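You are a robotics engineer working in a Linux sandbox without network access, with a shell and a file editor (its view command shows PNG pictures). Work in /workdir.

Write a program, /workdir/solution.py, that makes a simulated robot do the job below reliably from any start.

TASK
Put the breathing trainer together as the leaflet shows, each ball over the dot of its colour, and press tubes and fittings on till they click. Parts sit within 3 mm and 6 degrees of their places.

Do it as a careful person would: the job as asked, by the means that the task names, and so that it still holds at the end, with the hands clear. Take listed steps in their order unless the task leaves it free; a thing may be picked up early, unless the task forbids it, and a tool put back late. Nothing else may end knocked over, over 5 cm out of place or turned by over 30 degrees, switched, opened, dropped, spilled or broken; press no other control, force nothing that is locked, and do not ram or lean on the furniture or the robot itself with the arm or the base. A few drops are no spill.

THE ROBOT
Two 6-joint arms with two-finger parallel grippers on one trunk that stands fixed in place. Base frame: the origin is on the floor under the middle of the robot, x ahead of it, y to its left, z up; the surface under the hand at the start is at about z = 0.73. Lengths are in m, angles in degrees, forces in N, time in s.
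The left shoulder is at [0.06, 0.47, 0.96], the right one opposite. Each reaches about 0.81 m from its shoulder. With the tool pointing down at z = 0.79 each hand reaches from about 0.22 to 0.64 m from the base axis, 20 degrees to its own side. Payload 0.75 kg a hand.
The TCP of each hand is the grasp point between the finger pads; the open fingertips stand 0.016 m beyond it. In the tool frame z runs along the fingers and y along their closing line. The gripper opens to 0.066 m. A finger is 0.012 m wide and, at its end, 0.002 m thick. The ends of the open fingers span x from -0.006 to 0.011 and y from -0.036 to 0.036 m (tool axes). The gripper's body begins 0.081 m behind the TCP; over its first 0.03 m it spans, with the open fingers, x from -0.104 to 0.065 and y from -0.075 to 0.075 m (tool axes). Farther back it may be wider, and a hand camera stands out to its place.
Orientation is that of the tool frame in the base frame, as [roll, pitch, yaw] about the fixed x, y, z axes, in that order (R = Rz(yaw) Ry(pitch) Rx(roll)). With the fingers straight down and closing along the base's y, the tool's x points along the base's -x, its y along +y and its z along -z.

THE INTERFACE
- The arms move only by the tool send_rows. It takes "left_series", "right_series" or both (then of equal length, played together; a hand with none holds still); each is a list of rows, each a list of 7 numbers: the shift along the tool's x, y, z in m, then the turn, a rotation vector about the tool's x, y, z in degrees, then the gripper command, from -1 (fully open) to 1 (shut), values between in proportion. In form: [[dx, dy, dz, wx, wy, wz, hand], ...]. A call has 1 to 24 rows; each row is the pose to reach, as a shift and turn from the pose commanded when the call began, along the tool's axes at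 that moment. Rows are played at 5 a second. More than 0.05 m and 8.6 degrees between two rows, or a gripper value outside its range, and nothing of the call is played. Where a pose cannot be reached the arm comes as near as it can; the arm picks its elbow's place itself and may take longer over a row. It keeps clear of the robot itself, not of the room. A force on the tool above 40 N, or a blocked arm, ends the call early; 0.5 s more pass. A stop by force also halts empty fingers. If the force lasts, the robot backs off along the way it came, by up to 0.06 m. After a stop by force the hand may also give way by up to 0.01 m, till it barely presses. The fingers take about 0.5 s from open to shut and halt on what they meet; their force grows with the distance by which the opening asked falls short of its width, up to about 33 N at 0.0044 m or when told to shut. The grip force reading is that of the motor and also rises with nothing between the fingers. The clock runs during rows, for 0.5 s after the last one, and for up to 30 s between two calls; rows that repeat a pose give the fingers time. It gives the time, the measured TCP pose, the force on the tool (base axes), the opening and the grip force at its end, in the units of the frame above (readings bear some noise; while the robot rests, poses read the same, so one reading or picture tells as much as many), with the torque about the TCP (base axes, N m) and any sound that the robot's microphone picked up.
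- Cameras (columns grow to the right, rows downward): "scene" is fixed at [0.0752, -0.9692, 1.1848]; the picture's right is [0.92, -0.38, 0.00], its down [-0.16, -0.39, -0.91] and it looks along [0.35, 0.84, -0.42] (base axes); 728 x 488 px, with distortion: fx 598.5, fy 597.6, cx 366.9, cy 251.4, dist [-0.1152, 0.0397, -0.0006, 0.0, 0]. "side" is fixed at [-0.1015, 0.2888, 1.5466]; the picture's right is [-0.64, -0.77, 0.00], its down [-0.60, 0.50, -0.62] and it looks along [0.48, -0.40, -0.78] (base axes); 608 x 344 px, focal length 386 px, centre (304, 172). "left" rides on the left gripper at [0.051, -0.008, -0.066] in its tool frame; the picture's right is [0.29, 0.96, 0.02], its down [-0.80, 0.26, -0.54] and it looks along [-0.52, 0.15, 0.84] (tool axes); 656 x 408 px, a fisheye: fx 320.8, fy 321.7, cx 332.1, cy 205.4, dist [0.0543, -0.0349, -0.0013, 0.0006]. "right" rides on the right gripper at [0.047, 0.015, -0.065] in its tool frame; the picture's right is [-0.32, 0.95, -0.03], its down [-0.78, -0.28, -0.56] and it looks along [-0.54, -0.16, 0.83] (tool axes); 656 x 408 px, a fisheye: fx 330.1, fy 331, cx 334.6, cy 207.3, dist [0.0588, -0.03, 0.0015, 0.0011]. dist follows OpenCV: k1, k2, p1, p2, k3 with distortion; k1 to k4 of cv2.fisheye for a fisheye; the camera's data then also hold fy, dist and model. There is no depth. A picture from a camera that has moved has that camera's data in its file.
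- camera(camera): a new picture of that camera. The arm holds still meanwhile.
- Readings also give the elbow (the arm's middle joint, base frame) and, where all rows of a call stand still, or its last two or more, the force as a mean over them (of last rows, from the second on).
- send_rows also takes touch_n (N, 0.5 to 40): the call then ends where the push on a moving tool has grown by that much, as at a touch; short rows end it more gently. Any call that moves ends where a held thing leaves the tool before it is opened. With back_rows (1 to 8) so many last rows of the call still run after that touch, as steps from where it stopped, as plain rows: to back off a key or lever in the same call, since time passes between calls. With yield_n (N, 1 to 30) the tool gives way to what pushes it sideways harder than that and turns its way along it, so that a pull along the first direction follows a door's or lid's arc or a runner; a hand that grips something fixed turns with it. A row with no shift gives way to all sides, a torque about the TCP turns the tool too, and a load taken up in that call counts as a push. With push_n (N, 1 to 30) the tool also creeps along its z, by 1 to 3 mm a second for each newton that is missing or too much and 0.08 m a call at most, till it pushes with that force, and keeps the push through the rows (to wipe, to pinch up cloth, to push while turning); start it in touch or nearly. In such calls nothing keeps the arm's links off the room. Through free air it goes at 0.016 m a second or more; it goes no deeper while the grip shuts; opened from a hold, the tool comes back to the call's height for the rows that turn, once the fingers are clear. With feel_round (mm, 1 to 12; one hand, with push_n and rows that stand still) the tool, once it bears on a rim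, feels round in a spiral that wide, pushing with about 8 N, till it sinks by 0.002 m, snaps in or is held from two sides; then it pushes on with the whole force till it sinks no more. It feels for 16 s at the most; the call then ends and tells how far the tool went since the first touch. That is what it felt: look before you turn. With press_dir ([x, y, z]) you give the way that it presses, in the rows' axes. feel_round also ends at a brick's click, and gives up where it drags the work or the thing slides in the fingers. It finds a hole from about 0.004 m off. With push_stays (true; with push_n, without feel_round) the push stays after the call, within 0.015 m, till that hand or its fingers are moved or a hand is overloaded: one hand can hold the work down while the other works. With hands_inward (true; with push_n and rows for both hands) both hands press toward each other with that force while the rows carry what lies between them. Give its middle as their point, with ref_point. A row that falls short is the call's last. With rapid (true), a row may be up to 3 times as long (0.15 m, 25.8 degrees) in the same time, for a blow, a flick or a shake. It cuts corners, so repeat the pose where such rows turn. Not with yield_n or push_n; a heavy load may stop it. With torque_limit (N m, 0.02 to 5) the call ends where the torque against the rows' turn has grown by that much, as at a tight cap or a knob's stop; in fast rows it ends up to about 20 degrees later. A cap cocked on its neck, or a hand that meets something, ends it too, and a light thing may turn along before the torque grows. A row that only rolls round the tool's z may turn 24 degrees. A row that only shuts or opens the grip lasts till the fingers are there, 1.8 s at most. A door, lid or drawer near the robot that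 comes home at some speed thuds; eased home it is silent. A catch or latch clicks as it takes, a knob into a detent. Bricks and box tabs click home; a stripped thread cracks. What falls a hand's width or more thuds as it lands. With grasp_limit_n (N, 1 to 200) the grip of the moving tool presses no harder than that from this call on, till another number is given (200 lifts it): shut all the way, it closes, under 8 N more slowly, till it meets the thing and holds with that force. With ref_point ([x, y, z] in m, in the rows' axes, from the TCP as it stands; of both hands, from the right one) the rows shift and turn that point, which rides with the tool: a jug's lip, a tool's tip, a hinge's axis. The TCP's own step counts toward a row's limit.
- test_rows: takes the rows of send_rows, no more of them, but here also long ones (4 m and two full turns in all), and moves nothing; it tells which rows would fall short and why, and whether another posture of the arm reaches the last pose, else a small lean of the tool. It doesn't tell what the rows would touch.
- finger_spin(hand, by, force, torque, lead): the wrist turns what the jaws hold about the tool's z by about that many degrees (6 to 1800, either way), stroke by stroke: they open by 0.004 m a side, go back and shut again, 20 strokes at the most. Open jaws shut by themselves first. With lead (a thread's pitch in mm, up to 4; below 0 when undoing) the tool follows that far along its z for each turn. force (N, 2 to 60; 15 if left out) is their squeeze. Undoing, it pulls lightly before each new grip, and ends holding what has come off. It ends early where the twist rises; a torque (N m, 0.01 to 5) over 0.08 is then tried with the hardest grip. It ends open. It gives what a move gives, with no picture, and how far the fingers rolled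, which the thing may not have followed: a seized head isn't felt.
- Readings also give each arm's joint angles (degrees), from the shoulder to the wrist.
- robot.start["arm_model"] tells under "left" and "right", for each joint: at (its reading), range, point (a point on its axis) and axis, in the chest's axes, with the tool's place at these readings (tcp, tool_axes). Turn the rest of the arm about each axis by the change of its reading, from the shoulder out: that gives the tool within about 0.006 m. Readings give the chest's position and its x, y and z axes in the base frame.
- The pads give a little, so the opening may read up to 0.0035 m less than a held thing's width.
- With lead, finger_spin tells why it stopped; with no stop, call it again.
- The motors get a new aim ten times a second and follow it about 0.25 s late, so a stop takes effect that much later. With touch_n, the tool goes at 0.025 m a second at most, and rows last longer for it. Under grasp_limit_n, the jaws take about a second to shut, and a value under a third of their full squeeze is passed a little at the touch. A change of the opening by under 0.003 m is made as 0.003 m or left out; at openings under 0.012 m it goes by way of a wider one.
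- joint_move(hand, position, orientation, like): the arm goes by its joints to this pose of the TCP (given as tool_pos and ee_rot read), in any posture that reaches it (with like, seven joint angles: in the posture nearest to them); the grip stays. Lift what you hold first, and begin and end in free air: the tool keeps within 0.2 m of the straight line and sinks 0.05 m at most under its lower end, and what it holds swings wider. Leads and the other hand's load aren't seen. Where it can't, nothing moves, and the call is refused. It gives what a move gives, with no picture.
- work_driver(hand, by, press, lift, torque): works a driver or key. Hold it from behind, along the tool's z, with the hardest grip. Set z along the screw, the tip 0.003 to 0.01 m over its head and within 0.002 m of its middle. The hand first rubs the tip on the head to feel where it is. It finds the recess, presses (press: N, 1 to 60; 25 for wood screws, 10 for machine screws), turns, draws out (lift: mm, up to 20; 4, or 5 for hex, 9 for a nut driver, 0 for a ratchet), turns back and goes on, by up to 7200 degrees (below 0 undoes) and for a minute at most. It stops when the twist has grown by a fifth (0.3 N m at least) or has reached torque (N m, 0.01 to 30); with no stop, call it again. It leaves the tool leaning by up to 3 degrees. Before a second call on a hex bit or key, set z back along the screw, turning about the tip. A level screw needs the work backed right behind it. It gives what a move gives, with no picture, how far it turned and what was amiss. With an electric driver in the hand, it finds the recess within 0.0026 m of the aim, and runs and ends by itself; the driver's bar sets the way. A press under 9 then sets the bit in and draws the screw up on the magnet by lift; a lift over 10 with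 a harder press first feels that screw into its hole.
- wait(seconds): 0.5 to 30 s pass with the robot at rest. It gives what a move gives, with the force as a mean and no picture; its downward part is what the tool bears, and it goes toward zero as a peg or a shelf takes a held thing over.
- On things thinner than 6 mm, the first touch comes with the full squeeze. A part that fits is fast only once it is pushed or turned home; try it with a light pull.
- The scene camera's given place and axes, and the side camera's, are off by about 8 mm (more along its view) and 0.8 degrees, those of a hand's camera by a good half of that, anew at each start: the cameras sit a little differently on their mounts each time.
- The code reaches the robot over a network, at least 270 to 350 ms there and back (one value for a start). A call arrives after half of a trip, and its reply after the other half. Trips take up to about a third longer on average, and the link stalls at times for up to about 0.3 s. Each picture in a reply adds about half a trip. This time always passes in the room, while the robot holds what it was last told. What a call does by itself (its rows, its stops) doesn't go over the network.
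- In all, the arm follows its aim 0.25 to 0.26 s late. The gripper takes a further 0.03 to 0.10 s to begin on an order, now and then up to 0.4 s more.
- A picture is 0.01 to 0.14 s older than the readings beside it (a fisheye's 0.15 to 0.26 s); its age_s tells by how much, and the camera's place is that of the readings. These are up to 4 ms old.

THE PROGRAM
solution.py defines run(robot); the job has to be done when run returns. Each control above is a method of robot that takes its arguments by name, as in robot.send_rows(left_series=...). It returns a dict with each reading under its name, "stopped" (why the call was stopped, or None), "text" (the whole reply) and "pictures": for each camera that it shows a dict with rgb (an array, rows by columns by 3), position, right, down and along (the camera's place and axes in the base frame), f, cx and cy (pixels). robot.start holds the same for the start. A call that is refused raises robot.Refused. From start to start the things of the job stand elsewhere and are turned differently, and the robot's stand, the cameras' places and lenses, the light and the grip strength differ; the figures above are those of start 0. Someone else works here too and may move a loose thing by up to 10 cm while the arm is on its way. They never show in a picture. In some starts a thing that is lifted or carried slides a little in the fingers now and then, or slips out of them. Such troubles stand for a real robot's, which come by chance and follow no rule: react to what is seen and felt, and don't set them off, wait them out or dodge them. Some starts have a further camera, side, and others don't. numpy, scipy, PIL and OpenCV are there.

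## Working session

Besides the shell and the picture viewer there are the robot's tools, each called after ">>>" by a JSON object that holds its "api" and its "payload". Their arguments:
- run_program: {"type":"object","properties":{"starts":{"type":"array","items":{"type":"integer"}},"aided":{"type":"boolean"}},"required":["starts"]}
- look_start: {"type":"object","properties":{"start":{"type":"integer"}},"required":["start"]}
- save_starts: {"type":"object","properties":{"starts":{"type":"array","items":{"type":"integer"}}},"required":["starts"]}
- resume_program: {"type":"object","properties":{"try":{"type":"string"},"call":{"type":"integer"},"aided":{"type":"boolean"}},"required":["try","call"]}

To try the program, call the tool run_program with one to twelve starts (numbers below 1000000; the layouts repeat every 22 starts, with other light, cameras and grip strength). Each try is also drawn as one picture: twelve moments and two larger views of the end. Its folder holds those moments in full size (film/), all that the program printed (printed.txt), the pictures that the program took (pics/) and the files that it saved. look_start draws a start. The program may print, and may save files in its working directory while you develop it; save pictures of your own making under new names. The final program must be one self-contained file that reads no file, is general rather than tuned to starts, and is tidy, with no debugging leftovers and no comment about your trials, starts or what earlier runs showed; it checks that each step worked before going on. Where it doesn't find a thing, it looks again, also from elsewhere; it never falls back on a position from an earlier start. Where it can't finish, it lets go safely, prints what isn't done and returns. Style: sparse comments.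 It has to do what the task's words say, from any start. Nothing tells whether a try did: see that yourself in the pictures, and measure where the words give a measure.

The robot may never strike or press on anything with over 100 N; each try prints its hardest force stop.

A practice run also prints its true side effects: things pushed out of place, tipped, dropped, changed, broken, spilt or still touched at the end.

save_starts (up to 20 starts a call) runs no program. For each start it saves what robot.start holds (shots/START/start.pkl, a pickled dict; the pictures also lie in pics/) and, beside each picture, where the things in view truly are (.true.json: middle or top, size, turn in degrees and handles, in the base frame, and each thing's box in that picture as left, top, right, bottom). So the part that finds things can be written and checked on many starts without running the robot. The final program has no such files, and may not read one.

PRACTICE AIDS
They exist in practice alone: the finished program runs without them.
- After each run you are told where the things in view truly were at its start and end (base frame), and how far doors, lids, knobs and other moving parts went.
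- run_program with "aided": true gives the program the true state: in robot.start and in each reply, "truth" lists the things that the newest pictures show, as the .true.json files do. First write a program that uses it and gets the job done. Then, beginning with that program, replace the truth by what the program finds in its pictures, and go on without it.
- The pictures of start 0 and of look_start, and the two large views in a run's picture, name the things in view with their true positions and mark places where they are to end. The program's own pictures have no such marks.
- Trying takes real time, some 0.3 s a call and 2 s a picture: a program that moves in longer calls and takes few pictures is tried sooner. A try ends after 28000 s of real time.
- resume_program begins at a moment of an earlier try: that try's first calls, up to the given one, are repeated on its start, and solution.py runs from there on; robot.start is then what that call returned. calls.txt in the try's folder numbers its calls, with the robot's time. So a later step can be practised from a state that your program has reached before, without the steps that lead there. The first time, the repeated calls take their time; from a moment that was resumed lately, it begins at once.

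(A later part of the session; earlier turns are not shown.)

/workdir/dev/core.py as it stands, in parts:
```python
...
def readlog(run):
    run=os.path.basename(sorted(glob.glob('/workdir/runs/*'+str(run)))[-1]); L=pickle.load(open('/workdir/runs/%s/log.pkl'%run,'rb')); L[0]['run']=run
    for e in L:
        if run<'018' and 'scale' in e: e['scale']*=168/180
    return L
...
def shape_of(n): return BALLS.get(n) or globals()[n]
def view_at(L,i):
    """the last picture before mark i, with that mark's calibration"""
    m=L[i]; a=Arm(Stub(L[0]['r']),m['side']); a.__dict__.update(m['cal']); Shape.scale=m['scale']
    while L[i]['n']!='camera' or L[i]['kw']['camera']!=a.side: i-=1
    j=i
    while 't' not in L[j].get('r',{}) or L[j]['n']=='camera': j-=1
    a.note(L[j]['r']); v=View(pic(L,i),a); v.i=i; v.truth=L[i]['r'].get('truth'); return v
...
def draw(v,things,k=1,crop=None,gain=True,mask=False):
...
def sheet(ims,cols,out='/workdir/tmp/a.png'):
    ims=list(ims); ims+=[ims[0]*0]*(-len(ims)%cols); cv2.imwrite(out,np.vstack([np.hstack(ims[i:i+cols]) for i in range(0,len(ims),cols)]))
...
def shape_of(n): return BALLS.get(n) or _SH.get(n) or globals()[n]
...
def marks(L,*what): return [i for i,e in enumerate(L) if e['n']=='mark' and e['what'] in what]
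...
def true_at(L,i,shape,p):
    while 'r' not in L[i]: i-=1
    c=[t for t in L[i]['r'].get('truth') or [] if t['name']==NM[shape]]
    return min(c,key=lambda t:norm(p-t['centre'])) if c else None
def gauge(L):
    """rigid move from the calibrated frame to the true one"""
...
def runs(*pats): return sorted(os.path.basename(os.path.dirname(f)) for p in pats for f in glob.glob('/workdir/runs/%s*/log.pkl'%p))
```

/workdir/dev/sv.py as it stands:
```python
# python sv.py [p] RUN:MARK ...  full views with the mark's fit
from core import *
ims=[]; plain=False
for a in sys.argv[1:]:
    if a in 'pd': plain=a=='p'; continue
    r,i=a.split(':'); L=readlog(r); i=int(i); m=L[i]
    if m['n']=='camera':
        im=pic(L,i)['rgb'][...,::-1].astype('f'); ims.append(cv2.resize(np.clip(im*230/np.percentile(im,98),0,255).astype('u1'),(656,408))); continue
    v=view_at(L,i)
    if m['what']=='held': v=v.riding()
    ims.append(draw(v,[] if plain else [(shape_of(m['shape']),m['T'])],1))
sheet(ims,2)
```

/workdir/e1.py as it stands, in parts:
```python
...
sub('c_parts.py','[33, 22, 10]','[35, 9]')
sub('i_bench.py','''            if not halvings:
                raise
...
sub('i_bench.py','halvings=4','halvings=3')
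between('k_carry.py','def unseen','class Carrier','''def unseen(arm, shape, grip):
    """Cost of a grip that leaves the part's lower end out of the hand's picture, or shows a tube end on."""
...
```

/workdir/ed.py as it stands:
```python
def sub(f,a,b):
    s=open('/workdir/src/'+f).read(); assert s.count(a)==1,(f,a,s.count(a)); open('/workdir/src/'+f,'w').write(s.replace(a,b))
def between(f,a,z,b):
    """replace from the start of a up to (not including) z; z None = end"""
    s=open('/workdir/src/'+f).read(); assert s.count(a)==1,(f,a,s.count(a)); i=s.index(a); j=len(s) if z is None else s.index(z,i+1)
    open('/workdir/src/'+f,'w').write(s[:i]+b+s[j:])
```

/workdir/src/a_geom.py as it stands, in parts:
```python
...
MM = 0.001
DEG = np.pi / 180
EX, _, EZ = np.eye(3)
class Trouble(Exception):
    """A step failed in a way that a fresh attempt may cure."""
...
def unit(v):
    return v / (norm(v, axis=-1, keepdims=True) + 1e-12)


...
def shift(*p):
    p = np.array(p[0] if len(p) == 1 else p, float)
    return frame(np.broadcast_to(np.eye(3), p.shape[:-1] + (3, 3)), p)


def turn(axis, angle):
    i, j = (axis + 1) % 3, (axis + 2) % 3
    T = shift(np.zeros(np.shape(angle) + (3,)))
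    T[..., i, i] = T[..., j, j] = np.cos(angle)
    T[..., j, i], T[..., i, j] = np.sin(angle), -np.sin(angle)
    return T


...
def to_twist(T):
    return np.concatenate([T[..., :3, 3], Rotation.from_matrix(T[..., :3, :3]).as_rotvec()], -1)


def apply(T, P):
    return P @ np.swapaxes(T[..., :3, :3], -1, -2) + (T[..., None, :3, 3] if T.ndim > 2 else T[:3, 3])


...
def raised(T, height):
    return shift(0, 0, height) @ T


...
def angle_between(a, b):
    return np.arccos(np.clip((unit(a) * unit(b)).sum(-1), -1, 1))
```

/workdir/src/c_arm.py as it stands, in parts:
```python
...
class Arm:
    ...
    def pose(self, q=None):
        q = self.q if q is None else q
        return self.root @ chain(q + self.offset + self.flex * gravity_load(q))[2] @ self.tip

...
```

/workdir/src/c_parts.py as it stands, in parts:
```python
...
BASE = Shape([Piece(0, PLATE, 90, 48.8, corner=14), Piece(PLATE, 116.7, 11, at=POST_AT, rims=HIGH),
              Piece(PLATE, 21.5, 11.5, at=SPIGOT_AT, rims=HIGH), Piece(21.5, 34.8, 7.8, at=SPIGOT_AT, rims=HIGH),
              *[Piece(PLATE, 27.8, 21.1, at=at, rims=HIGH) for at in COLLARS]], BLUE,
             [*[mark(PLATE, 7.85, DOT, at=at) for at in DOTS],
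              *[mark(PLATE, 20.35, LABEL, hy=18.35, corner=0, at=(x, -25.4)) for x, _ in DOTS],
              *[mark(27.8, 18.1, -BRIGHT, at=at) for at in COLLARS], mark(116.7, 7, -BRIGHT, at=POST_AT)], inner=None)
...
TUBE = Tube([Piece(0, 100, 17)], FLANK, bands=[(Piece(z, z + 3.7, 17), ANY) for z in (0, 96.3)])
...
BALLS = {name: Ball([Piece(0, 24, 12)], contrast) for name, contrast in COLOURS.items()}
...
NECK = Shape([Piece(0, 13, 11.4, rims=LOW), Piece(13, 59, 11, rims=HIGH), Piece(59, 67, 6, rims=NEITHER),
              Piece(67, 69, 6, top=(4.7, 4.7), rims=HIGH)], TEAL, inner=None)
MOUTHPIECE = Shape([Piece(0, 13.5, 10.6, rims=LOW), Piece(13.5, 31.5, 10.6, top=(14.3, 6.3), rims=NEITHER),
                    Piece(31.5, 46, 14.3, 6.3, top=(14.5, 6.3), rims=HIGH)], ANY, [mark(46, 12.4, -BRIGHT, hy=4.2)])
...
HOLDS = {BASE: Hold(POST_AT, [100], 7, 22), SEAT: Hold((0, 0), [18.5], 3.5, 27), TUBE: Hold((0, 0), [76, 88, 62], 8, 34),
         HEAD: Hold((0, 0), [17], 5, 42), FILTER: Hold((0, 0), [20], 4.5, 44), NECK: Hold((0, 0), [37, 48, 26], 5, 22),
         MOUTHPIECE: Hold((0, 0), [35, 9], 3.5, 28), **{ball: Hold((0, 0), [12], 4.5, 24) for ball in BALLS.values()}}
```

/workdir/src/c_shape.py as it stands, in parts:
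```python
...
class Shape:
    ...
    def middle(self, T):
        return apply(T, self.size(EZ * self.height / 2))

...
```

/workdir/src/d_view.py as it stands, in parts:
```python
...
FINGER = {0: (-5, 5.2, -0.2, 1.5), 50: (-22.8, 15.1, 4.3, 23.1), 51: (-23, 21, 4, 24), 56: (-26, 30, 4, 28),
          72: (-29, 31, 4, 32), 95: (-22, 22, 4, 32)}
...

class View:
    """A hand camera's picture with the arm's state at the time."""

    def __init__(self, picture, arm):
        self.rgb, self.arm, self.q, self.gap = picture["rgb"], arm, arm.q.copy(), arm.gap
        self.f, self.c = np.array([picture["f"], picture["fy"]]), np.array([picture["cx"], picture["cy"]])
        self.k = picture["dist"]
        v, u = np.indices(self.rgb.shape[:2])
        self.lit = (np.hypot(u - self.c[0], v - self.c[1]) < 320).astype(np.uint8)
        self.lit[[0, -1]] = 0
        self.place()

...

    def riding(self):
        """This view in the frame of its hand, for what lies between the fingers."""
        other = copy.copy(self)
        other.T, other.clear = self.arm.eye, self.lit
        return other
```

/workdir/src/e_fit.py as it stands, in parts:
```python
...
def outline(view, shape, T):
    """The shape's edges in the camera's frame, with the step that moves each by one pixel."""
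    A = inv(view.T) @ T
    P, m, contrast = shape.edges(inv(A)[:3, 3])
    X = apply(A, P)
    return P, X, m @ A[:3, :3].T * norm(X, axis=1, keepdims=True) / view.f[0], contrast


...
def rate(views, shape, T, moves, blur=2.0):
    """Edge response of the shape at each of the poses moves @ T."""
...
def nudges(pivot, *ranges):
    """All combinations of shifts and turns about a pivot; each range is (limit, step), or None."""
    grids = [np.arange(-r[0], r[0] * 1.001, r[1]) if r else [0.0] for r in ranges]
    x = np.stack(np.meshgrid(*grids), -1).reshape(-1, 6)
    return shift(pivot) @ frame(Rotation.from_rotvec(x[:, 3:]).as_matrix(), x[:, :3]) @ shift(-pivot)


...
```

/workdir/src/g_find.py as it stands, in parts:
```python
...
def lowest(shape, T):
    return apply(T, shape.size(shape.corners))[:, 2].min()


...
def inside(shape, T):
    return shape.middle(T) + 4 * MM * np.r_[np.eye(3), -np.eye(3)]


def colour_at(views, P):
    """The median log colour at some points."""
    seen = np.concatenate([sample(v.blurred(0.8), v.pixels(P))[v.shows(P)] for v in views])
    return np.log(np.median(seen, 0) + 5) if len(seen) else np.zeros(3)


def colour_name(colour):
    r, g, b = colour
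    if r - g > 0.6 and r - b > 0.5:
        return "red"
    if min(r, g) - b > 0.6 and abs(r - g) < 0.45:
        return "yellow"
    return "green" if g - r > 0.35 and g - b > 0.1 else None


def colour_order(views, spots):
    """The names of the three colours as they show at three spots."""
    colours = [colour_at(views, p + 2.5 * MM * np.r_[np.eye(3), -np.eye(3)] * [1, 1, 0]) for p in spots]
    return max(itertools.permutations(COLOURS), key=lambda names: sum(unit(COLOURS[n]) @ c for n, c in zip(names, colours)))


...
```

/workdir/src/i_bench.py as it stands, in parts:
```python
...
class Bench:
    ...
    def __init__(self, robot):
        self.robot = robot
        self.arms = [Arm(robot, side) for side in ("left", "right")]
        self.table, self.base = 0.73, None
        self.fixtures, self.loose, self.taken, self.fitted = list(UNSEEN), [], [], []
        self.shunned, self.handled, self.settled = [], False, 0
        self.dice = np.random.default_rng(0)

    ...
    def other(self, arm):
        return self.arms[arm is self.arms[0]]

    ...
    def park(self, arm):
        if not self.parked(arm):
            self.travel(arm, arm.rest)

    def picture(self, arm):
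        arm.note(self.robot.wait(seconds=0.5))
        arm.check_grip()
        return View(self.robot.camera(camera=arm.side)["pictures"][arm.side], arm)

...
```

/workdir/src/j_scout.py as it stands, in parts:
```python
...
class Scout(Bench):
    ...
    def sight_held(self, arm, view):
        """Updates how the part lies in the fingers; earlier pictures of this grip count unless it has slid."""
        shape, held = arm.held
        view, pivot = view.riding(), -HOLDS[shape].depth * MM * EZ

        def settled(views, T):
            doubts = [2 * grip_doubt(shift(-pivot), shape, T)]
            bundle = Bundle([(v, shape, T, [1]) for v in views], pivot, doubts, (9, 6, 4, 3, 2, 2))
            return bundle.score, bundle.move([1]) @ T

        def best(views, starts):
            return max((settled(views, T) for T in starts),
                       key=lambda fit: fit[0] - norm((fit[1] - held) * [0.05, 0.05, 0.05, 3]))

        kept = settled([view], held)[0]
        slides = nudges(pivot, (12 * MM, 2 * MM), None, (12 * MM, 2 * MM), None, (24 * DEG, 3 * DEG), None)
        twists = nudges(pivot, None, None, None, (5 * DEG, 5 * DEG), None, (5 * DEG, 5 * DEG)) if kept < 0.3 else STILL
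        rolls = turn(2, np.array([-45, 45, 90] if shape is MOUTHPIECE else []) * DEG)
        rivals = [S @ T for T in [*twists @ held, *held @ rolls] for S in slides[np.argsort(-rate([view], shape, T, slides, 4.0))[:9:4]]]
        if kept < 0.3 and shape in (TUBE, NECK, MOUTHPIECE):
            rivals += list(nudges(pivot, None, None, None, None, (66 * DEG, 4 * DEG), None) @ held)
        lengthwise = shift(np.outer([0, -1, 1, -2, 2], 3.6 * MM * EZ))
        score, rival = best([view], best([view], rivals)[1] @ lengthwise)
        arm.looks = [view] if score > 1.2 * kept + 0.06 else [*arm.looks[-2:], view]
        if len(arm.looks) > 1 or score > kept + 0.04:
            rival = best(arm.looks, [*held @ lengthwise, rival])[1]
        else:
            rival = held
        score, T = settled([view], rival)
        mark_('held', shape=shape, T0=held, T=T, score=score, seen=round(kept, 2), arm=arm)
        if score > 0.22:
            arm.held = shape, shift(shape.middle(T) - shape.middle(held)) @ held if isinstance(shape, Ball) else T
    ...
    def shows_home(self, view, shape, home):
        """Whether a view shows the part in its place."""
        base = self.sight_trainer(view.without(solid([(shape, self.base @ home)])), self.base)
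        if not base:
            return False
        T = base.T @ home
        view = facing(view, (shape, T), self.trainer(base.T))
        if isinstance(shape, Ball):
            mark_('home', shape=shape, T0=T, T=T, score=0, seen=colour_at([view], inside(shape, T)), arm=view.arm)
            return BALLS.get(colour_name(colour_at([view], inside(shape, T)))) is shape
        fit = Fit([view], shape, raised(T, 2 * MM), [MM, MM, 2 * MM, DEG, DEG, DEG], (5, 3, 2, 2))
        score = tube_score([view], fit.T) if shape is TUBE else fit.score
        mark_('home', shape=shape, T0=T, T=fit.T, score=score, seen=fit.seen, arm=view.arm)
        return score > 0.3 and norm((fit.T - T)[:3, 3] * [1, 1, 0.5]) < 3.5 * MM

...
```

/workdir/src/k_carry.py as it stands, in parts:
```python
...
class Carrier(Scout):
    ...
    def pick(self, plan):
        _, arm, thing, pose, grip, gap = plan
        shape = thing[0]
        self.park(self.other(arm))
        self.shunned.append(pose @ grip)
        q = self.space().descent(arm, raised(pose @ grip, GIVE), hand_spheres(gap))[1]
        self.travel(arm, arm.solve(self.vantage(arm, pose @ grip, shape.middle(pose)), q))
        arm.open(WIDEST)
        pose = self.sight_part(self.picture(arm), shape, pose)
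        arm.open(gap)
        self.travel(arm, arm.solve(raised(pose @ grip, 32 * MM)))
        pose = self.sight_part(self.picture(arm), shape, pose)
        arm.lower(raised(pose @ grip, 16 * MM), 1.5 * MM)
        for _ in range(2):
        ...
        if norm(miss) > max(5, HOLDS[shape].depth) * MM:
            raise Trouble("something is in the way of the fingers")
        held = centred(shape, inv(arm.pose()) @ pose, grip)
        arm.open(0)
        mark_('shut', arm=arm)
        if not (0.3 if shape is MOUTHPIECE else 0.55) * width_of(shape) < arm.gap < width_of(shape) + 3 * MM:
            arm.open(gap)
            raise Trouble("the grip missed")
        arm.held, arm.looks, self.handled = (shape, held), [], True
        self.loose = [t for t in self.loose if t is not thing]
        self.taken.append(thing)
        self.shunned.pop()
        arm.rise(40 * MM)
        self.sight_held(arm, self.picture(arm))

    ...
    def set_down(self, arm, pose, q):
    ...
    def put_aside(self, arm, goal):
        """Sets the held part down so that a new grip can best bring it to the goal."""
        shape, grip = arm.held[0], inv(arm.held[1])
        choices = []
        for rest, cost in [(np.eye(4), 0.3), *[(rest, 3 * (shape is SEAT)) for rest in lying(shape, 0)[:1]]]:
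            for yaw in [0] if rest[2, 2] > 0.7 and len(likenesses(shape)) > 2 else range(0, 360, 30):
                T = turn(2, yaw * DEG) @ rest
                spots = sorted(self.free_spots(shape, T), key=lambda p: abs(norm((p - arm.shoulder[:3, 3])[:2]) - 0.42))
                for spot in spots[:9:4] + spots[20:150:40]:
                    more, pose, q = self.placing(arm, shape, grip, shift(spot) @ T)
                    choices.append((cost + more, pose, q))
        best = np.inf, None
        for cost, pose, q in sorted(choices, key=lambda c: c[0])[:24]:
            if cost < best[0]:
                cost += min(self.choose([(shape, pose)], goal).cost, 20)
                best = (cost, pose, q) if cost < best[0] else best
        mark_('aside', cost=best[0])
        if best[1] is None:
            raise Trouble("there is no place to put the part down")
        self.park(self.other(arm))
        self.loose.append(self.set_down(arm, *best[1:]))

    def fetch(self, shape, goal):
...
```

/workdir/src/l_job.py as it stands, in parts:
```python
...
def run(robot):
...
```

View /workdir/tmp/a.png

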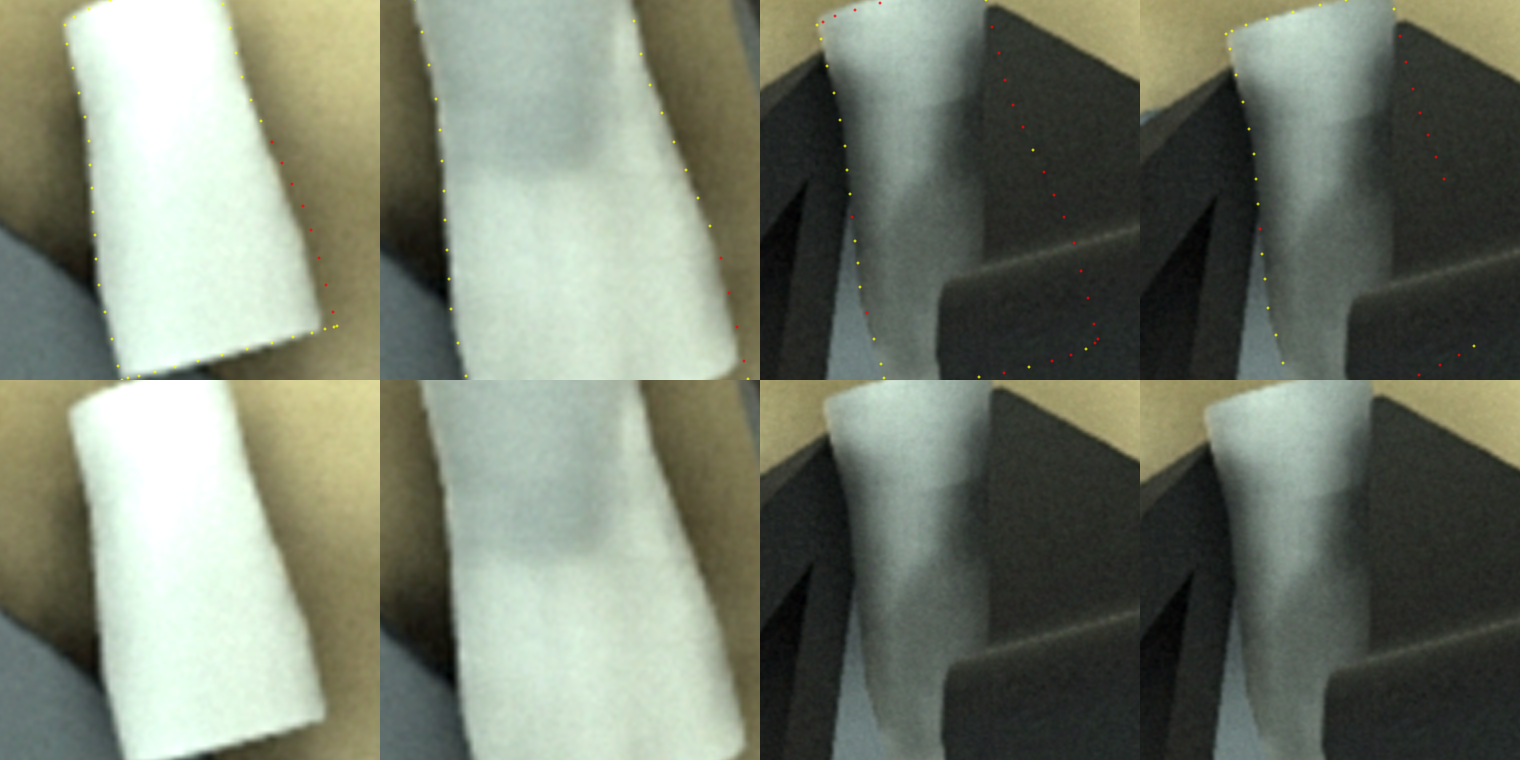

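```bash
cd /workdir; cat > dev/t24.py <<'EOF'
# replay sight_held along each grip; argv[1] = size of a made-up first error (mm)
from core import *
from multiprocessing import Pool
cv2.setNumThreads(1)
np.set_printoptions(precision=1)
M=[]
import core; core.mark_=lambda n,**k:M.append(k)
def one(run):
    L=readlog(run); G=gauge(L); out=[]; arm=None; rng=np.random.default_rng(1); amp=float(sys.argv[1])
    for i in marks(L,'held','shut'):
        m=L[i]
        if m['what']=='shut': arm=None; continue
        sh=shape_of(m['shape']); v=view_at(L,i); H=G@m['pose']
        if sh is BASE: continue
        if not arm:
            arm=v.arm; n=0; arm.held=sh,shift(unit(rng.normal(size=3)*[1,0,1])*amp*MM)@turn(1,rng.uniform(-1.5,1.5)*amp*DEG)@m['T0']
        if n>3: continue
        arm.gap=v.gap; t0=time.time(); Scout.sight_held(None,arm,v); t0=time.time()-t0; n+=1; t=true_at(L,i,sh,sh.middle(H@arm.held[1]))
        if t:
            e=(sh.middle(arm.held[1])-apply(inv(H),np.array(t['centre'])))*1000; tl=angle_between((H@arm.held[1])[:3,2],EZ)/DEG
            dt=0 if isinstance(sh,Ball) else abs(tl-90)-abs(t['tilt']-90)
            out.append((run[-3:],i,n,'BALL' if isinstance(sh,Ball) else m['shape'][:5],e,round(dt,1),M[-1]['seen'],round(M[-1]['score'],2),round(t0,1)))
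    return out
if __name__=='__main__':
    R=sum(Pool(2).map(one,runs(*sys.argv[2:]),1),[]); print(len(R),np.mean([r[-1] for r in R]))
    for k in sorted({r[3] for r in R}):
        r=[r for r in R if r[3]==k]; E=np.array([a[4] for a in r]); print(k,len(r),'mean',E.mean(0),'sd',E.std(0),'tilt rms %.2f'%np.sqrt(np.mean([a[5]**2 for a in r])),'score %.2f min %.2f'%(np.mean([a[7] for a in r]),min(a[7] for a in r)),'bad',' '.join('%s:%d'%a[:2] for a in r if norm(a[4])>4.5 or abs(a[5])>4)[:150])
EOF
cd dev; OMP_NUM_THREADS=1 timeout 578 python t24.py 0 022 025; cd ..; cat > e_.py <<'EOF'
from ed import *
sub('d_view.py','''class View:
''','''def behind_fingers(P, eye, gap):
    """Which points, in the hand's frame, a finger hides from the eye."""
    x, y, z = (P + (eye - P) * np.linspace(0.02, 0.8, 14)[:, None, None]).T / MM
    x0, x1, y0, y1 = (np.interp(-z, list(FINGER), column) for column in np.transpose(list(FINGER.values())))
    y = np.abs(y) - gap / 2 / MM
    return ((z < 0) & (x0 < x) & (x < x1) & (y0 + 1.5 < y) & (y < y1)).any(1)


class View:
''')
sub('e_fit.py','''    X = apply(A, P)
''','''    if view.T is view.arm.eye:
        seen = ~behind_fingers(apply(T, P), view.T[:3, 3], view.gap)
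        P, m, contrast = P[seen], m[seen], contrast[seen]
    X = apply(A, P)
''')
sub('j_scout.py','''        view, pivot = view.riding(), -HOLDS[shape].depth * MM * EZ
''','''        view, pivot = view.riding(), -HOLDS[shape].depth * MM * EZ
        if shape is MOUTHPIECE and arm.gap < 15 * MM:
            held = held @ turn(2, np.arctan2(-held[1, 0], held[1, 1]))  # only its flat sides are so close together
''')
sub('j_scout.py','''        rolls = turn(2, np.array([-45, 45, 90] if shape is MOUTHPIECE else []) * DEG)
        rivals = [S @ T for T in [*twists @ held, *held @ rolls] for S''','''        rivals = [S @ T for T in twists @ held for S''')
EOF
python e_.py; grep -n "\.eye" src/f_calib.py; cd dev;  OMP_NUM_THREADS=1 timeout 578 python t24.py 0 022 025
```

```text
749 0.22283044058744997
BALL 156 mean [-0.2  0.2  0.9] sd [0.6 0.5 0.6] tilt rms 0.00 score 0.48 min 0.34 bad 
FILTE 51 mean [ 0.2  0.3 -0.4] sd [0.6 0.4 0.6] tilt rms 0.98 score 0.52 min 0.42 bad 
HEAD 51 mean [ 0.3 -0.   1.5] sd [1.3 0.7 0.7] tilt rms 0.97 score 0.70 min 0.60 bad 259:679 259:685
MOUTH 57 mean [-0.2 -0.1 -0. ] sd [0.8 0.6 0.8] tilt rms 0.88 score 0.68 min 0.39 bad 
NECK 56 mean [ 0.4  0.1 -1.2] sd [1.2 0.7 1.2] tilt rms 1.90 score 0.44 min 0.23 bad 242:962 242:968 260:945
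SEAT 181 mean [ 0.4  0.1 -0.3] sd [0.6 0.5 0.5] tilt rms 1.29 score 0.64 min 0.33 bad 253:148 253:148 253:161 253:204 253:210
TUBE 197 mean [ 0.5  0.1 -0.7] sd [0.7 0.7 0.8] tilt rms 0.59 score 0.51 min 0.31 bad 260:572 268:305
29:    T = moves[rate([view], shape, np.eye(4), moves, blur=5.0).argmax()]
30:    fit = Fit([view], shape, T, [6 * MM] * 3 + [0.4 * DEG] * 3, (8, 6, 4, 3, 2, 2), prior=np.eye(4))
32:        arm.eye = inv(fit.T) @ arm.eye
56:            cameras[owner == k] = arm.pose(q[owner == k]) @ arm.eye
98:        lever = np.eye(6)
99:        lever[:3, 3:] = np.cross(np.eye(3), fit.T[:3, 3] - BASE.middle(fit.T)).T
100:        A = np.kron(np.eye(2), view.T[:3, :3].T) @ lever
101:        spread = A @ inv(fit.information + np.eye(6)) @ A.T + np.diag(np.square([0.5 * MM] * 3 + [0.12 * DEG] * 3))
749 0.23030707610146864
BALL 156 mean [-0.2  0.2  0.9] sd [0.6 0.5 0.6] tilt rms 0.00 score 0.48 min 0.34 bad 
FILTE 51 mean [ 0.2  0.3 -0.4] sd [0.6 0.4 0.6] tilt rms 0.98 score 0.52 min 0.42 bad 
HEAD 51 mean [ 0.1 -0.   1.5] sd [1.1 0.7 0.7] tilt rms 0.96 score 0.71 min 0.62 bad 
MOUTH 57 mean [-0.1 -0.1 -0. ] sd [0.8 0.6 0.7] tilt rms 0.79 score 0.69 min 0.50 bad 
NECK 56 mean [ 0.4  0.2 -1.4] sd [0.8 0.7 1.3] tilt rms 1.31 score 0.46 min 0.23 bad 
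SEAT 181 mean [ 0.4  0.1 -0.3] sd [0.6 0.5 0.5] tilt rms 1.29 score 0.64 min 0.33 bad 253:148 253:148 253:161 253:204 253:210
TUBE 197 mean [ 0.5  0.1 -0.7] sd [0.7 0.7 0.8] tilt rms 0.78 score 0.51 min 0.31 bad 258:345 260:572 268:305
```

```bash
cd /workdir; sed -n 1,36p src/f_calib.py; cd dev; python rep.py 025_start253 held,sight,down,truth 135 165 | cut -c1-140; python rep.py 025_start268 held,sight,down,truth 280 312 | cut -c1-140; python rep.py 025_start260 held,sight,down,truth,choose,shut 400 575 | cut -c1-140
```

```text
# ---------------------------------------------------------------- calibration

class Fingers(Shape):
    """The three straight edges of each fingertip's silhouette, with the fingers open."""
    CORNERS = np.array([[11.4, 15.5, -32.3], [5, 0.55, 0.8], [-4.8, 0, -0.7], [-21.5, 4.6, -47.3]])

    def __init__(self, gap):
        self.gap, self.height = gap, 0

    def lines(self, eye):
        for side in (1, -1):
            Q = (self.CORNERS + [0, self.gap / 2 / MM, 0]) * [1, side, 1]
            for a, b, n, margin in zip(Q, Q[1:], (14, 6, 16), (0.07, 0.25, 0.07)):
                P = a + (b - a) * np.linspace(margin, 1 - margin, n)[:, None]
                yield P, unit(b - a), P - Q.mean(0), -BRIGHT / 4

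    def edges(self, eye):
        P, m, contrast, _ = self.raw_edges(eye / MM)
        return P * MM, m, contrast


def find_eye(arm, views):
    """Places the camera against the fingertips, from the brightest of several pictures at each pixel."""
    view = views[0].riding()
    view.rgb = np.max([v.rgb for v in views], 0)
    shape = Fingers(view.gap)
    moves = nudges(np.zeros(3), *[(12 * MM, 2 * MM)] * 3, None, None, None)
    T = moves[rate([view], shape, np.eye(4), moves, blur=5.0).argmax()]
    fit = Fit([view], shape, T, [6 * MM] * 3 + [0.4 * DEG] * 3, (8, 6, 4, 3, 2, 2), prior=np.eye(4))
    if fit.score > 0.3:
        arm.eye = inv(fit.T) @ arm.eye
    return fit


ARM_SPREAD = np.r_[np.array([0.5, 0.7, 0.7, 1.5, 1.5, 1.5]) * DEG, np.array([1e-3, 0.04, 0.1, 0.3, 0.3, 1e-3]) * DEG,
139 sight r SEAT 0.65 52.0 [-0.1 -0.2  0.3] [-0.3 -0.2  0.2] SEAT(438,7,748) t9 y0
142 down [ 0.9  0.  -0.9] lean 15
145   TRUTH send_rows seat(442,6,791) t1 y-34
148 held r SEAT 0.53 0.53 [-1.1 -0.5  0.8] [ 0.2 -2.   0.1] 
149   TRUTH send_rows seat(428,-46,877) t25 y-133
151   TRUTH send_rows seat(379,-107,813) t10 y132
155 held r SEAT 0.56 0.49 [ 1.5  0.  -0.8] [0.2 5.7 0. ] 
158   TRUTH send_rows seat(381,-109,781) t7 y132
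161 held r SEAT 0.55 0.56 [-0.  -0.1  0.1] [0.6 0.3 0.1] 
164   TRUTH send_rows seat(380,-108,775) t7 y132
281 sight l TUBE 0.45 343.0 [-0.1  0.4 -0.2] [ 0.2 -0.  -0.2] TUBE(559,278,759) t90 y83
286 down [-1.5 -0.4 -0.3] lean 30
289   TRUTH send_rows tube(558,278,797) t90 y175
292 held l TUBE 0.46 0.46 [-0.1  0.6  0.5] [-1.   0.4 -1.6] 
293   TRUTH send_rows tube(510,102,914) t104 y29
294   TRUTH joint_move tube(512,101,917) t104 y30
295   TRUTH send_rows tube(362,-21,861) t176 y49
299 held l TUBE 0.42 0.42 [-1.9 -0.5  0.7] [ 0.9 -0.2  1.5] 
302   TRUTH send_rows tube(359,-22,832) t176 y50
305 held l TUBE 0.34 0.34 [ 0.8  0.1 -0.2] [-0.2  1.1 -0.3] 
312   TRUTH send_rows tube(360,-20,824) t177 y49
402 choose 4.3
408 sight l TUBE 0.38 178.0 [-1.5 -0.7 -1.5] [ 0.6 -0.5  1.8] TUBE(578,94,752) t90 y-130
413 sight l TUBE 0.36 204.0 [-0.4  0.2 -0.1] [-0.8  0.7  0.1] TUBE(578,95,752) t89 y-130
416 STOPPED stopped in row 4 (left hand): the force on the tool changed by as much as was asked; the c
418 down [ 4.1 -1.9  8.4] lean 15
419 attempt tube for the green ball 1 something is in the way of the fingers ['fetch', 'pick']
463 choose 5.6
467 sight l TUBE 0.48 247.0 [ 0.4 -0.7  0.3] [ 0.1 -0.1 -0.6] TUBE(579,95,754) t89 y-132
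472 sight l TUBE 0.40 304.0 [-0.1 -0.3  0.4] [-0.1  0.1  0.3] TUBE(579,95,755) t89 y-132
477 down [1.1 0.  1. ] lean 16
479 shut 31.9
480   TRUTH send_rows tube(574,99,795) t90 y-39
483 held l TUBE 0.45 0.45 [0.5 1.  0.5] [-0.3 -0.4 -1.8] 
485   TRUTH send_rows tube(344,223,798) t90 y-89
489 held l TUBE 0.44 0.44 [ 0.1 -0.1 -0.1] [-0. -0.  0.] 
490   TRUTH send_rows tube(344,223,774) t90 y-90
491   TRUTH send_rows tube(342,223,767) t94 y-80
491 STOPPED stopped in row 2 (left hand): the force on the tool changed by as much as was asked; the c
492   TRUTH send_rows tube(344,229,763) t88 y-91
493   TRUTH send_rows tube(343,238,762) t90 y-88
494 choose 1.2
499 sight l TUBE 0.21 226.0 [ 3.4 10.1 -0. ] [ 0.   0.7 -6. ] TUBE(353,230,762) t90 y-5
500 attempt tube for the green ball 2 the part is no longer there ['fetch', 'pick', 'sight_part']
542 choose 1.4
546 sight l TUBE 0.38 224.0 [ 2.  -0.6 -1. ] [ 0. -1.  0.] TUBE(352,236,759) t90 y-178
551 sight l TUBE 0.29 319.0 [ 4.8 -0.5 -1.1] [ 0.   0.6 -0.4] TUBE(357,236,758) t90 y-178
556 down [ 0.3 -0.6  0.1] lean 20
558 shut 31.3
559   TRUTH send_rows tube(344,238,802) t90 y-87
562 held l TUBE 0.37 0.28 [ 4.2  0.2 -4.7] [ 4.2 -0.2 -2.2] 
563   TRUTH send_rows tube(413,312,867) t91 y-80
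565   TRUTH send_rows tube(544,213,915) t55 y95
566   TRUTH send_rows tube(559,199,928) t29 y60
568   TRUTH send_rows tube(410,59,862) t2 y0
572 held l TUBE 0.35 0.36 [ 0.7 -0.4  0.1] [0.3 1.3 0.8] 
575   TRUTH send_rows tube(411,57,833) t1 y-1
```

```bash
cd /workdir; cat > e_.py <<'EOF'
from ed import *
sub('e_fit.py','if view.T is view.arm.eye:','if view.fingers_hide:')
sub('d_view.py','''        self.k = picture["dist"]
''','''        self.k, self.fingers_hide = picture["dist"], False
''')
sub('d_view.py','def riding(self):','def riding(self, fingers_hide=True):')
sub('d_view.py','other.T, other.clear = self.arm.eye, self.lit','other.T, other.clear, other.fingers_hide = self.arm.eye, self.lit, fingers_hide')
sub('f_calib.py','views[0].riding()','views[0].riding(fingers_hide=False)')
between('j_scout.py','        kept = settled([view], held)[0]','        arm.looks = [view] if','''        def slid(poses):
            starts = [S @ T for T in poses for S in slides[np.argsort(-rate([view], shape, T, slides, 4.0))[:9:4]]]
            return best([view], best([view], [*poses, *starts])[1] @ lengthwise)

        slides = nudges(pivot, (12 * MM, 2 * MM), None, (12 * MM, 2 * MM), None, (24 * DEG, 3 * DEG), None)
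        lengthwise = shift(np.outer([0, -1, 1, -2, 2], 3.6 * MM * EZ))
        kept = settled([view], held)[0]
        score, rival = slid(held @ lengthwise if kept < 0.33 else [held])
        if score < 0.33:
            twists = nudges(pivot, None, None, None, (5 * DEG, 5 * DEG), None, (5 * DEG, 5 * DEG))
            swings = nudges(pivot, None, None, None, None, shape in (TUBE, NECK, MOUTHPIECE) and (66 * DEG, 4 * DEG), None)
            score, rival = slid([rival, *twists @ held, best([view], swings @ held)[1]])
''')
# ball seen through the tube
sub('j_scout.py','''            return BALLS.get(colour_name(colour_at([view], inside(shape, T)))) is shape
''','''            return BALLS.get(colour_name(colour_at([view], inside(shape, T)), 0.55)) is shape
''')
between('g_find.py','def colour_name(colour):','def colour_order','''def colour_name(colour, vividness=1.0):
    r, g, b = colour / vividness
    if r - g > 0.6 and r - b > 0.5 and r - g > g - b:
        return "red"
    if min(r, g) - b > max(0.6, 1.4 * abs(r - g)):
        return "yellow"
    return "green" if g - r > 0.35 and g - b > 0.1 else None


''')
# put back where it was taken
sub('k_carry.py','''        if best[1] is None:
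            raise Trouble("there is no place to put the part down")
        self.park(self.other(arm))
        self.loose.append(self.set_down(arm, *best[1:]))
''','''        self.park(self.other(arm))
        self.loose.append(self.set_down(arm, *best[1:]))
''')
sub('k_carry.py','''        best = np.inf, None
''','''        back = arm.pose(self.picked_in) @ arm.held[1]
        best = np.inf, raised(back, max(lowest(*self.taken[-1]) - lowest(shape, back), 0)), self.picked_in
''')
sub('k_carry.py','''        """Sets the held part down so that a new grip can best bring it to the goal."""''','''        """Sets the held part down so that a new grip can best bring it to the goal, or else back where it was taken."""''')
sub('k_carry.py','arm.held, arm.looks, self.handled = (shape, held), [], True','arm.held, arm.looks, self.handled, self.picked_in = (shape, held), [], True, arm.q')
sub('i_bench.py','self.shunned, self.handled, self.settled = [], False, 0','self.shunned, self.handled, self.picked_in, self.settled = [], False, None, 0')
EOF
python e_.py; cd dev;  OMP_NUM_THREADS=1 timeout 578 python t24.py 0 022 025; OMP_NUM_THREADS=1 timeout 578 python t24.py 7 025
```

```text
749 0.23991989319092125
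BALL 156 mean [-0.2  0.2  0.9] sd [0.6 0.6 0.6] tilt rms 0.00 score 0.48 min 0.34 bad 
FILTE 51 mean [ 0.2  0.3 -0.4] sd [0.5 0.4 0.6] tilt rms 0.98 score 0.52 min 0.42 bad 
HEAD 51 mean [ 0.2 -0.   1.5] sd [1.1 0.7 0.7] tilt rms 0.95 score 0.71 min 0.62 bad 
MOUTH 57 mean [-0.1 -0.1 -0. ] sd [0.8 0.6 0.7] tilt rms 0.79 score 0.69 min 0.50 bad 
NECK 56 mean [-0.5  0.2 -1.7] sd [4.8 0.7 2.5] tilt rms 1.88 score 0.46 min 0.27 bad 260:935 260:945
SEAT 181 mean [ 0.4  0.1 -0.3] sd [0.6 0.5 0.5] tilt rms 1.29 score 0.64 min 0.33 bad 253:148 253:148 253:161 253:204 253:210
TUBE 197 mean [ 0.5  0.1 -0.7] sd [0.7 0.7 0.8] tilt rms 0.69 score 0.51 min 0.31 bad 258:345 260:572 268:305
365 0.3408219178082192
BALL 75 mean [-0.2  0.2  0.8] sd [0.6 0.4 0.6] tilt rms 0.00 score 0.48 min 0.36 bad 
FILTE 24 mean [ 0.2  0.3 -0.3] sd [0.5 0.4 0.8] tilt rms 0.98 score 0.52 min 0.44 bad 
HEAD 24 mean [-0.1  0.1  1.4] sd [1.7 0.6 0.7] tilt rms 0.71 score 0.70 min 0.64 bad 265:600
MOUTH 22 mean [-0.1 -0.1  0.1] sd [0.7 0.5 0.7] tilt rms 0.63 score 0.69 min 0.51 bad 
NECK 24 mean [-2.1  0.  -1.8] sd [8.1 0.9 3.3] tilt rms 2.31 score 0.44 min 0.28 bad 260:935 260:945
SEAT 90 mean [ 0.4 -0.1 -0.2] sd [0.7 0.5 0.5] tilt rms 1.52 score 0.64 min 0.46 bad 253:148 253:161 253:210
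TUBE 106 mean [ 0.3  0.  -0.7] sd [1.  0.6 0.9] tilt rms 1.22 score 0.50 min 0.31 bad 253:493 265:318 268:305
```

```bash
cd /workdir/dev; python rep.py 025_start260 held 915 950 | cut -c1-100;  python sv.py 025_start260:929 025_start260:935 025_start260:945 025_start268:305 2>&1 | tail -1
```

```text
928 held r NECK 0.45 0.45 [0.4 0.5 0.4] [ 0.1 -0.4  0.3] 
935 held r NECK 0.23 0.23 [ 0.1 -0.4  0.2] [ 0.1 -0.5  0.1] 
945 held r NECK 0.32 0.18 [-4.8 -0.9 -0.3] [5.  4.5 4.4] 
KeyError: 'side'
```

```bash
cd /workdir/dev; python sv.py 025_start260:928 025_start260:935 025_start260:945 025_start268:305 2>&1 | tail -1
```

```text
(no output)
```

View /workdir/tmp/a.png

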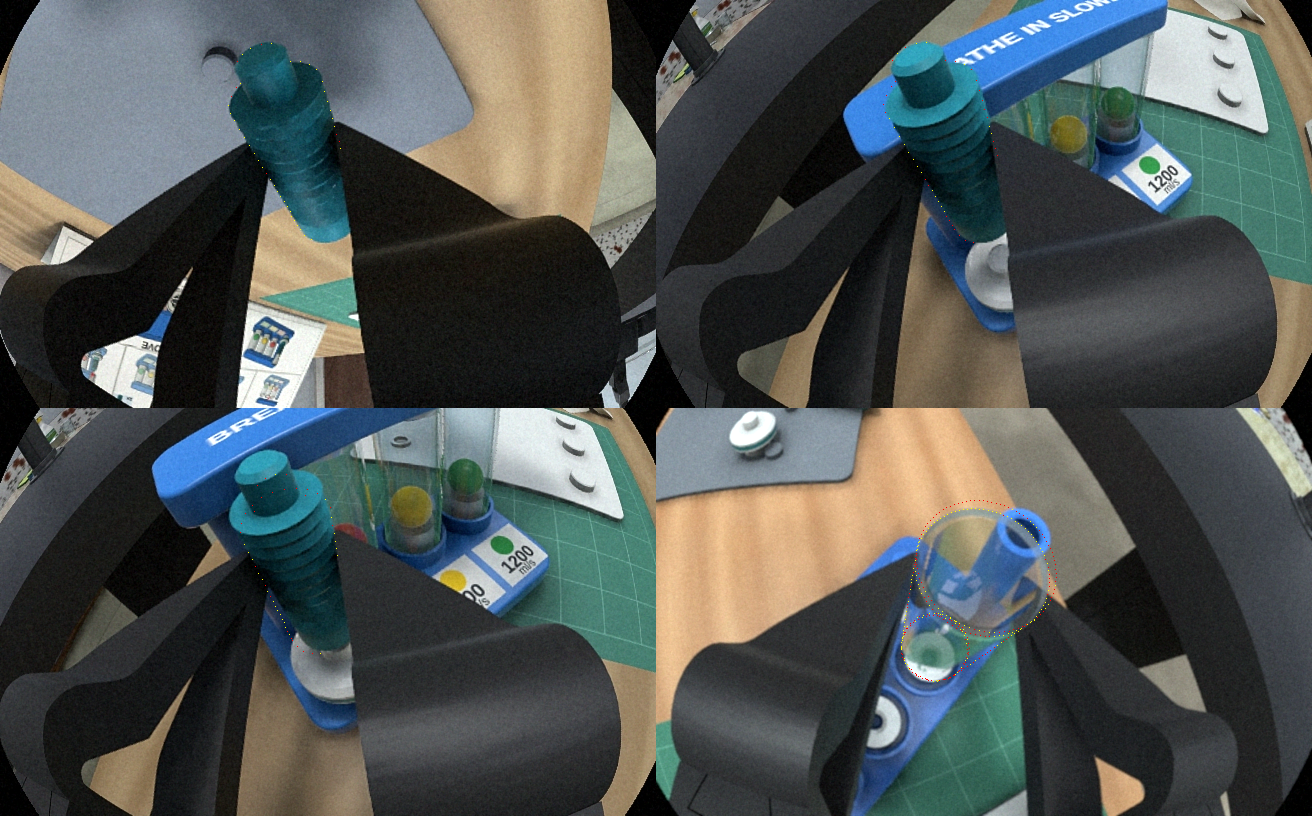

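```bash
cd /workdir/dev; cat > t49.py <<'EOF'
from core import *
ims=[]
for r,ks in (('025_start260',((928,928),(935,928),(945,928))),('025_start268',((292,292),(299,299),(305,305)))):
  L=readlog(r)
  for i,k in ks:
    m=L[k]; v=view_at(L,i).riding(); ims.append(draw(v,[(shape_of(m['shape']),m['T'])],2.2,(460,500)))
sheet(ims,3)
EOF
python t49.py
```

```text
(no output)
```

View /workdir/tmp/a.png

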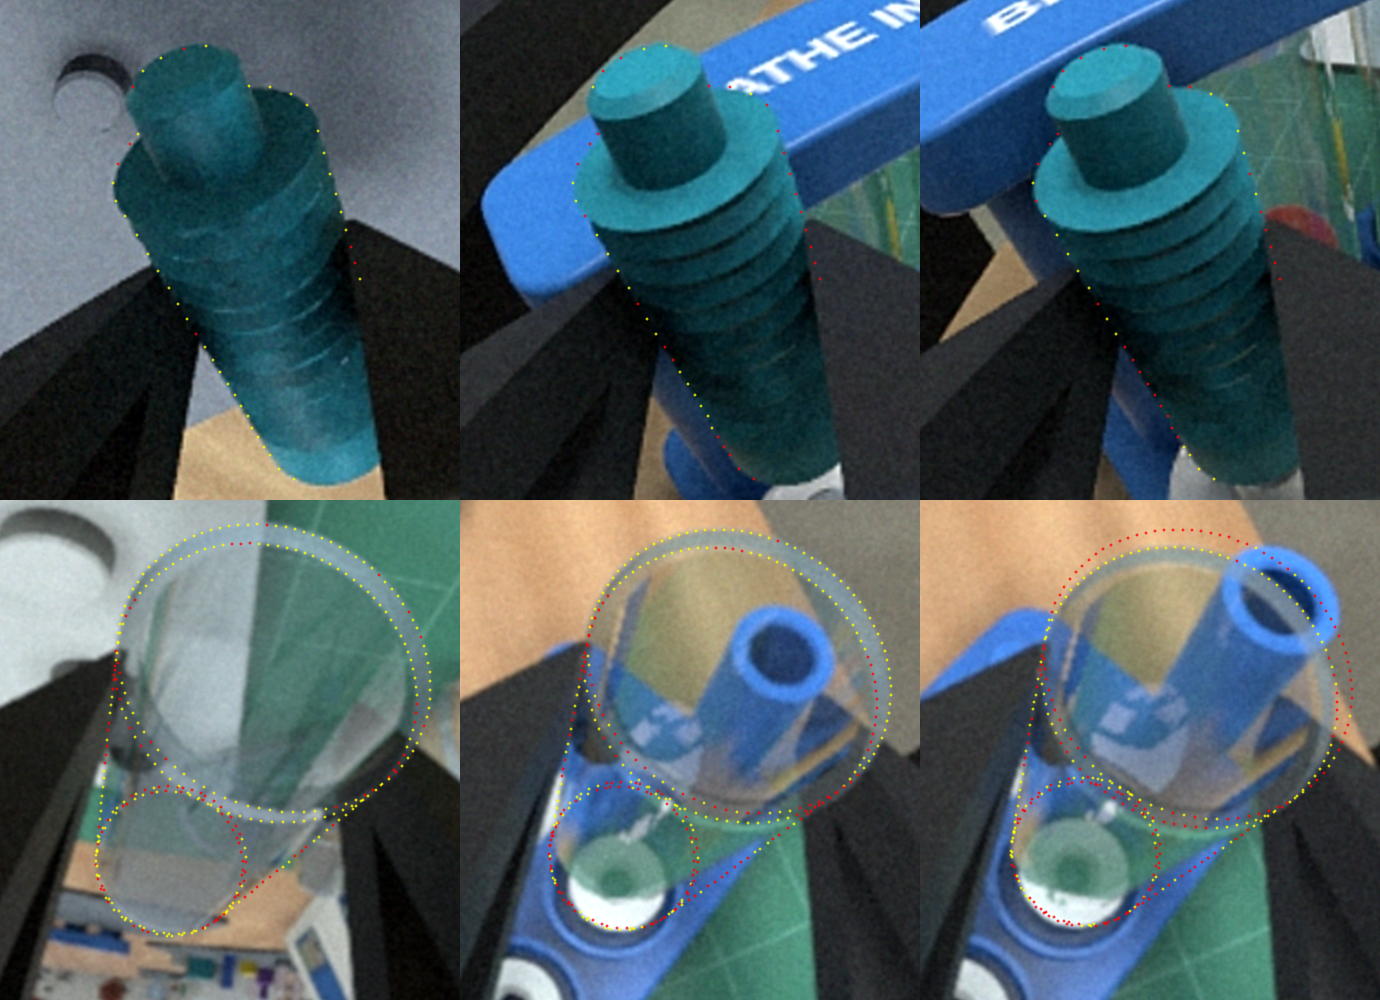

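```bash
cd /workdir/dev; cat > t50.py <<'EOF'
from core import *
np.set_printoptions(precision=1)
import core
M=[]; core.mark_=lambda n,**k:M.append(k)
for r,ks in (('025_start260',(928,935,945)),('025_start268',(292,299,305)),('025_start258',(345,352,358)),('022_start242',(955,962,968))):
  L=readlog(r); arm=None
  for i in ks:
    if L[i].get('what')!='held': continue
    m=L[i]; v=view_at(L,i); sh=shape_of(m['shape'])
    if not arm: arm=v.arm; arm.held=sh,m['T0']
    Scout.sight_held(None,arm,v); k=M[-1]; print(r,i,k['seen'],round(k['score'],2),(sh.middle(k['T'])-sh.middle(k['T0']))*1000,to_twist(k['T']@inv(k['T0']))[3:]/DEG,len(arm.looks))
EOF
python t50.py; sed -n '/def sight_held/,/def post_observer/p' ../src/j_scout.py
```

```text
025_start260 928 0.53 0.53 [0.5 0.5 0.4] [ 0.1 -0.   0.4] 1
025_start260 935 0.24 0.4 [-22.1  -0.4 -10.1] [-0.2 -9.9  0.1] 1
025_start260 945 0.41 0.49 [-4.4 -1.1 -0.2] [0.4 2.3 2.4] 2
025_start268 292 0.45 0.45 [-0.  -0.3 -0.1] [-0.4  0.  -0.7] 1
025_start268 299 0.42 0.43 [-1.9  0.3  1.1] [0.4 0.1 0.7] 2
025_start268 305 0.37 0.37 [0.8 0.2 0. ] [-0.3  1.2 -0.4] 3
025_start258 345 0.3 0.39 [-1.  -1.9 -8.3] [ 1.  -2.6  1.5] 1
025_start258 352 0.42 0.53 [3.6 0.5 3.7] [-0.2  6.9 -0.2] 2
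025_start258 358 0.48 0.49 [-0.1 -0.  -0.1] [-0.1 -0.2 -0. ] 3
022_start242 962 0.48 0.55 [ 1.9 -0.7  0.1] [1.5 4.1 2.3] 1
022_start242 968 0.61 0.61 [-1.3 -0.1  0.8] [0.2 0.8 0.3] 2
    def sight_held(self, arm, view):
        """Updates how the part lies in the fingers; earlier pictures of this grip count unless it has slid."""
        shape, held = arm.held
        view, pivot = view.riding(), -HOLDS[shape].depth * MM * EZ
        if shape is MOUTHPIECE and arm.gap < 15 * MM:
            held = held @ turn(2, np.arctan2(-held[1, 0], held[1, 1]))  # only its flat sides are so close together

        def settled(views, T):
            doubts = [2 * grip_doubt(shift(-pivot), shape, T)]
            bundle = Bundle([(v, shape, T, [1]) for v in views], pivot, doubts, (9, 6, 4, 3, 2, 2))
            return bundle.score, bundle.move([1]) @ T

        def best(views, starts):
            return max((settled(views, T) for T in starts),
                       key=lambda fit: fit[0] - norm((fit[1] - held) * [0.05, 0.05, 0.05, 3]))

        def slid(poses):
            starts = [S @ T for T in poses for S in slides[np.argsort(-rate([view], shape, T, slides, 4.0))[:9:4]]]
            return best([view], best([view], [*poses, *starts])[1] @ lengthwise)

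        slides = nudges(pivot, (12 * MM, 2 * MM), None, (12 * MM, 2 * MM), None, (24 * DEG, 3 * DEG), None)
        lengthwise = shift(np.outer([0, -1, 1, -2, 2], 3.6 * MM * EZ))
        kept = settled([view], held)[0]
        score, rival = slid(held @ lengthwise if kept < 0.33 else [held])
        if score < 0.33:
            twists = nudges(pivot, None, None, None, (5 * DEG, 5 * DEG), None, (5 * DEG, 5 * DEG))
            swings = nudges(pivot, None, None, None, None, shape in (TUBE, NECK, MOUTHPIECE) and (66 * DEG, 4 * DEG), None)
            score, rival = slid([rival, *twists @ held, best([view], swings @ held)[1]])
        arm.looks = [view] if score > 1.2 * kept + 0.06 else [*arm.looks[-2:], view]
        if len(arm.looks) > 1 or score > kept + 0.04:
            rival = best(arm.looks, [*held @ lengthwise, rival])[1]
        else:
            rival = held
        score, T = settled([view], rival)
        mark_('held', shape=shape, T0=held, T=T, score=score, seen=round(kept, 2), arm=arm)
        if score > 0.22:
            arm.held = shape, shift(shape.middle(T) - shape.middle(held)) @ held if isinstance(shape, Ball) else T

    def post_observer(self, arm, joint, views):
```

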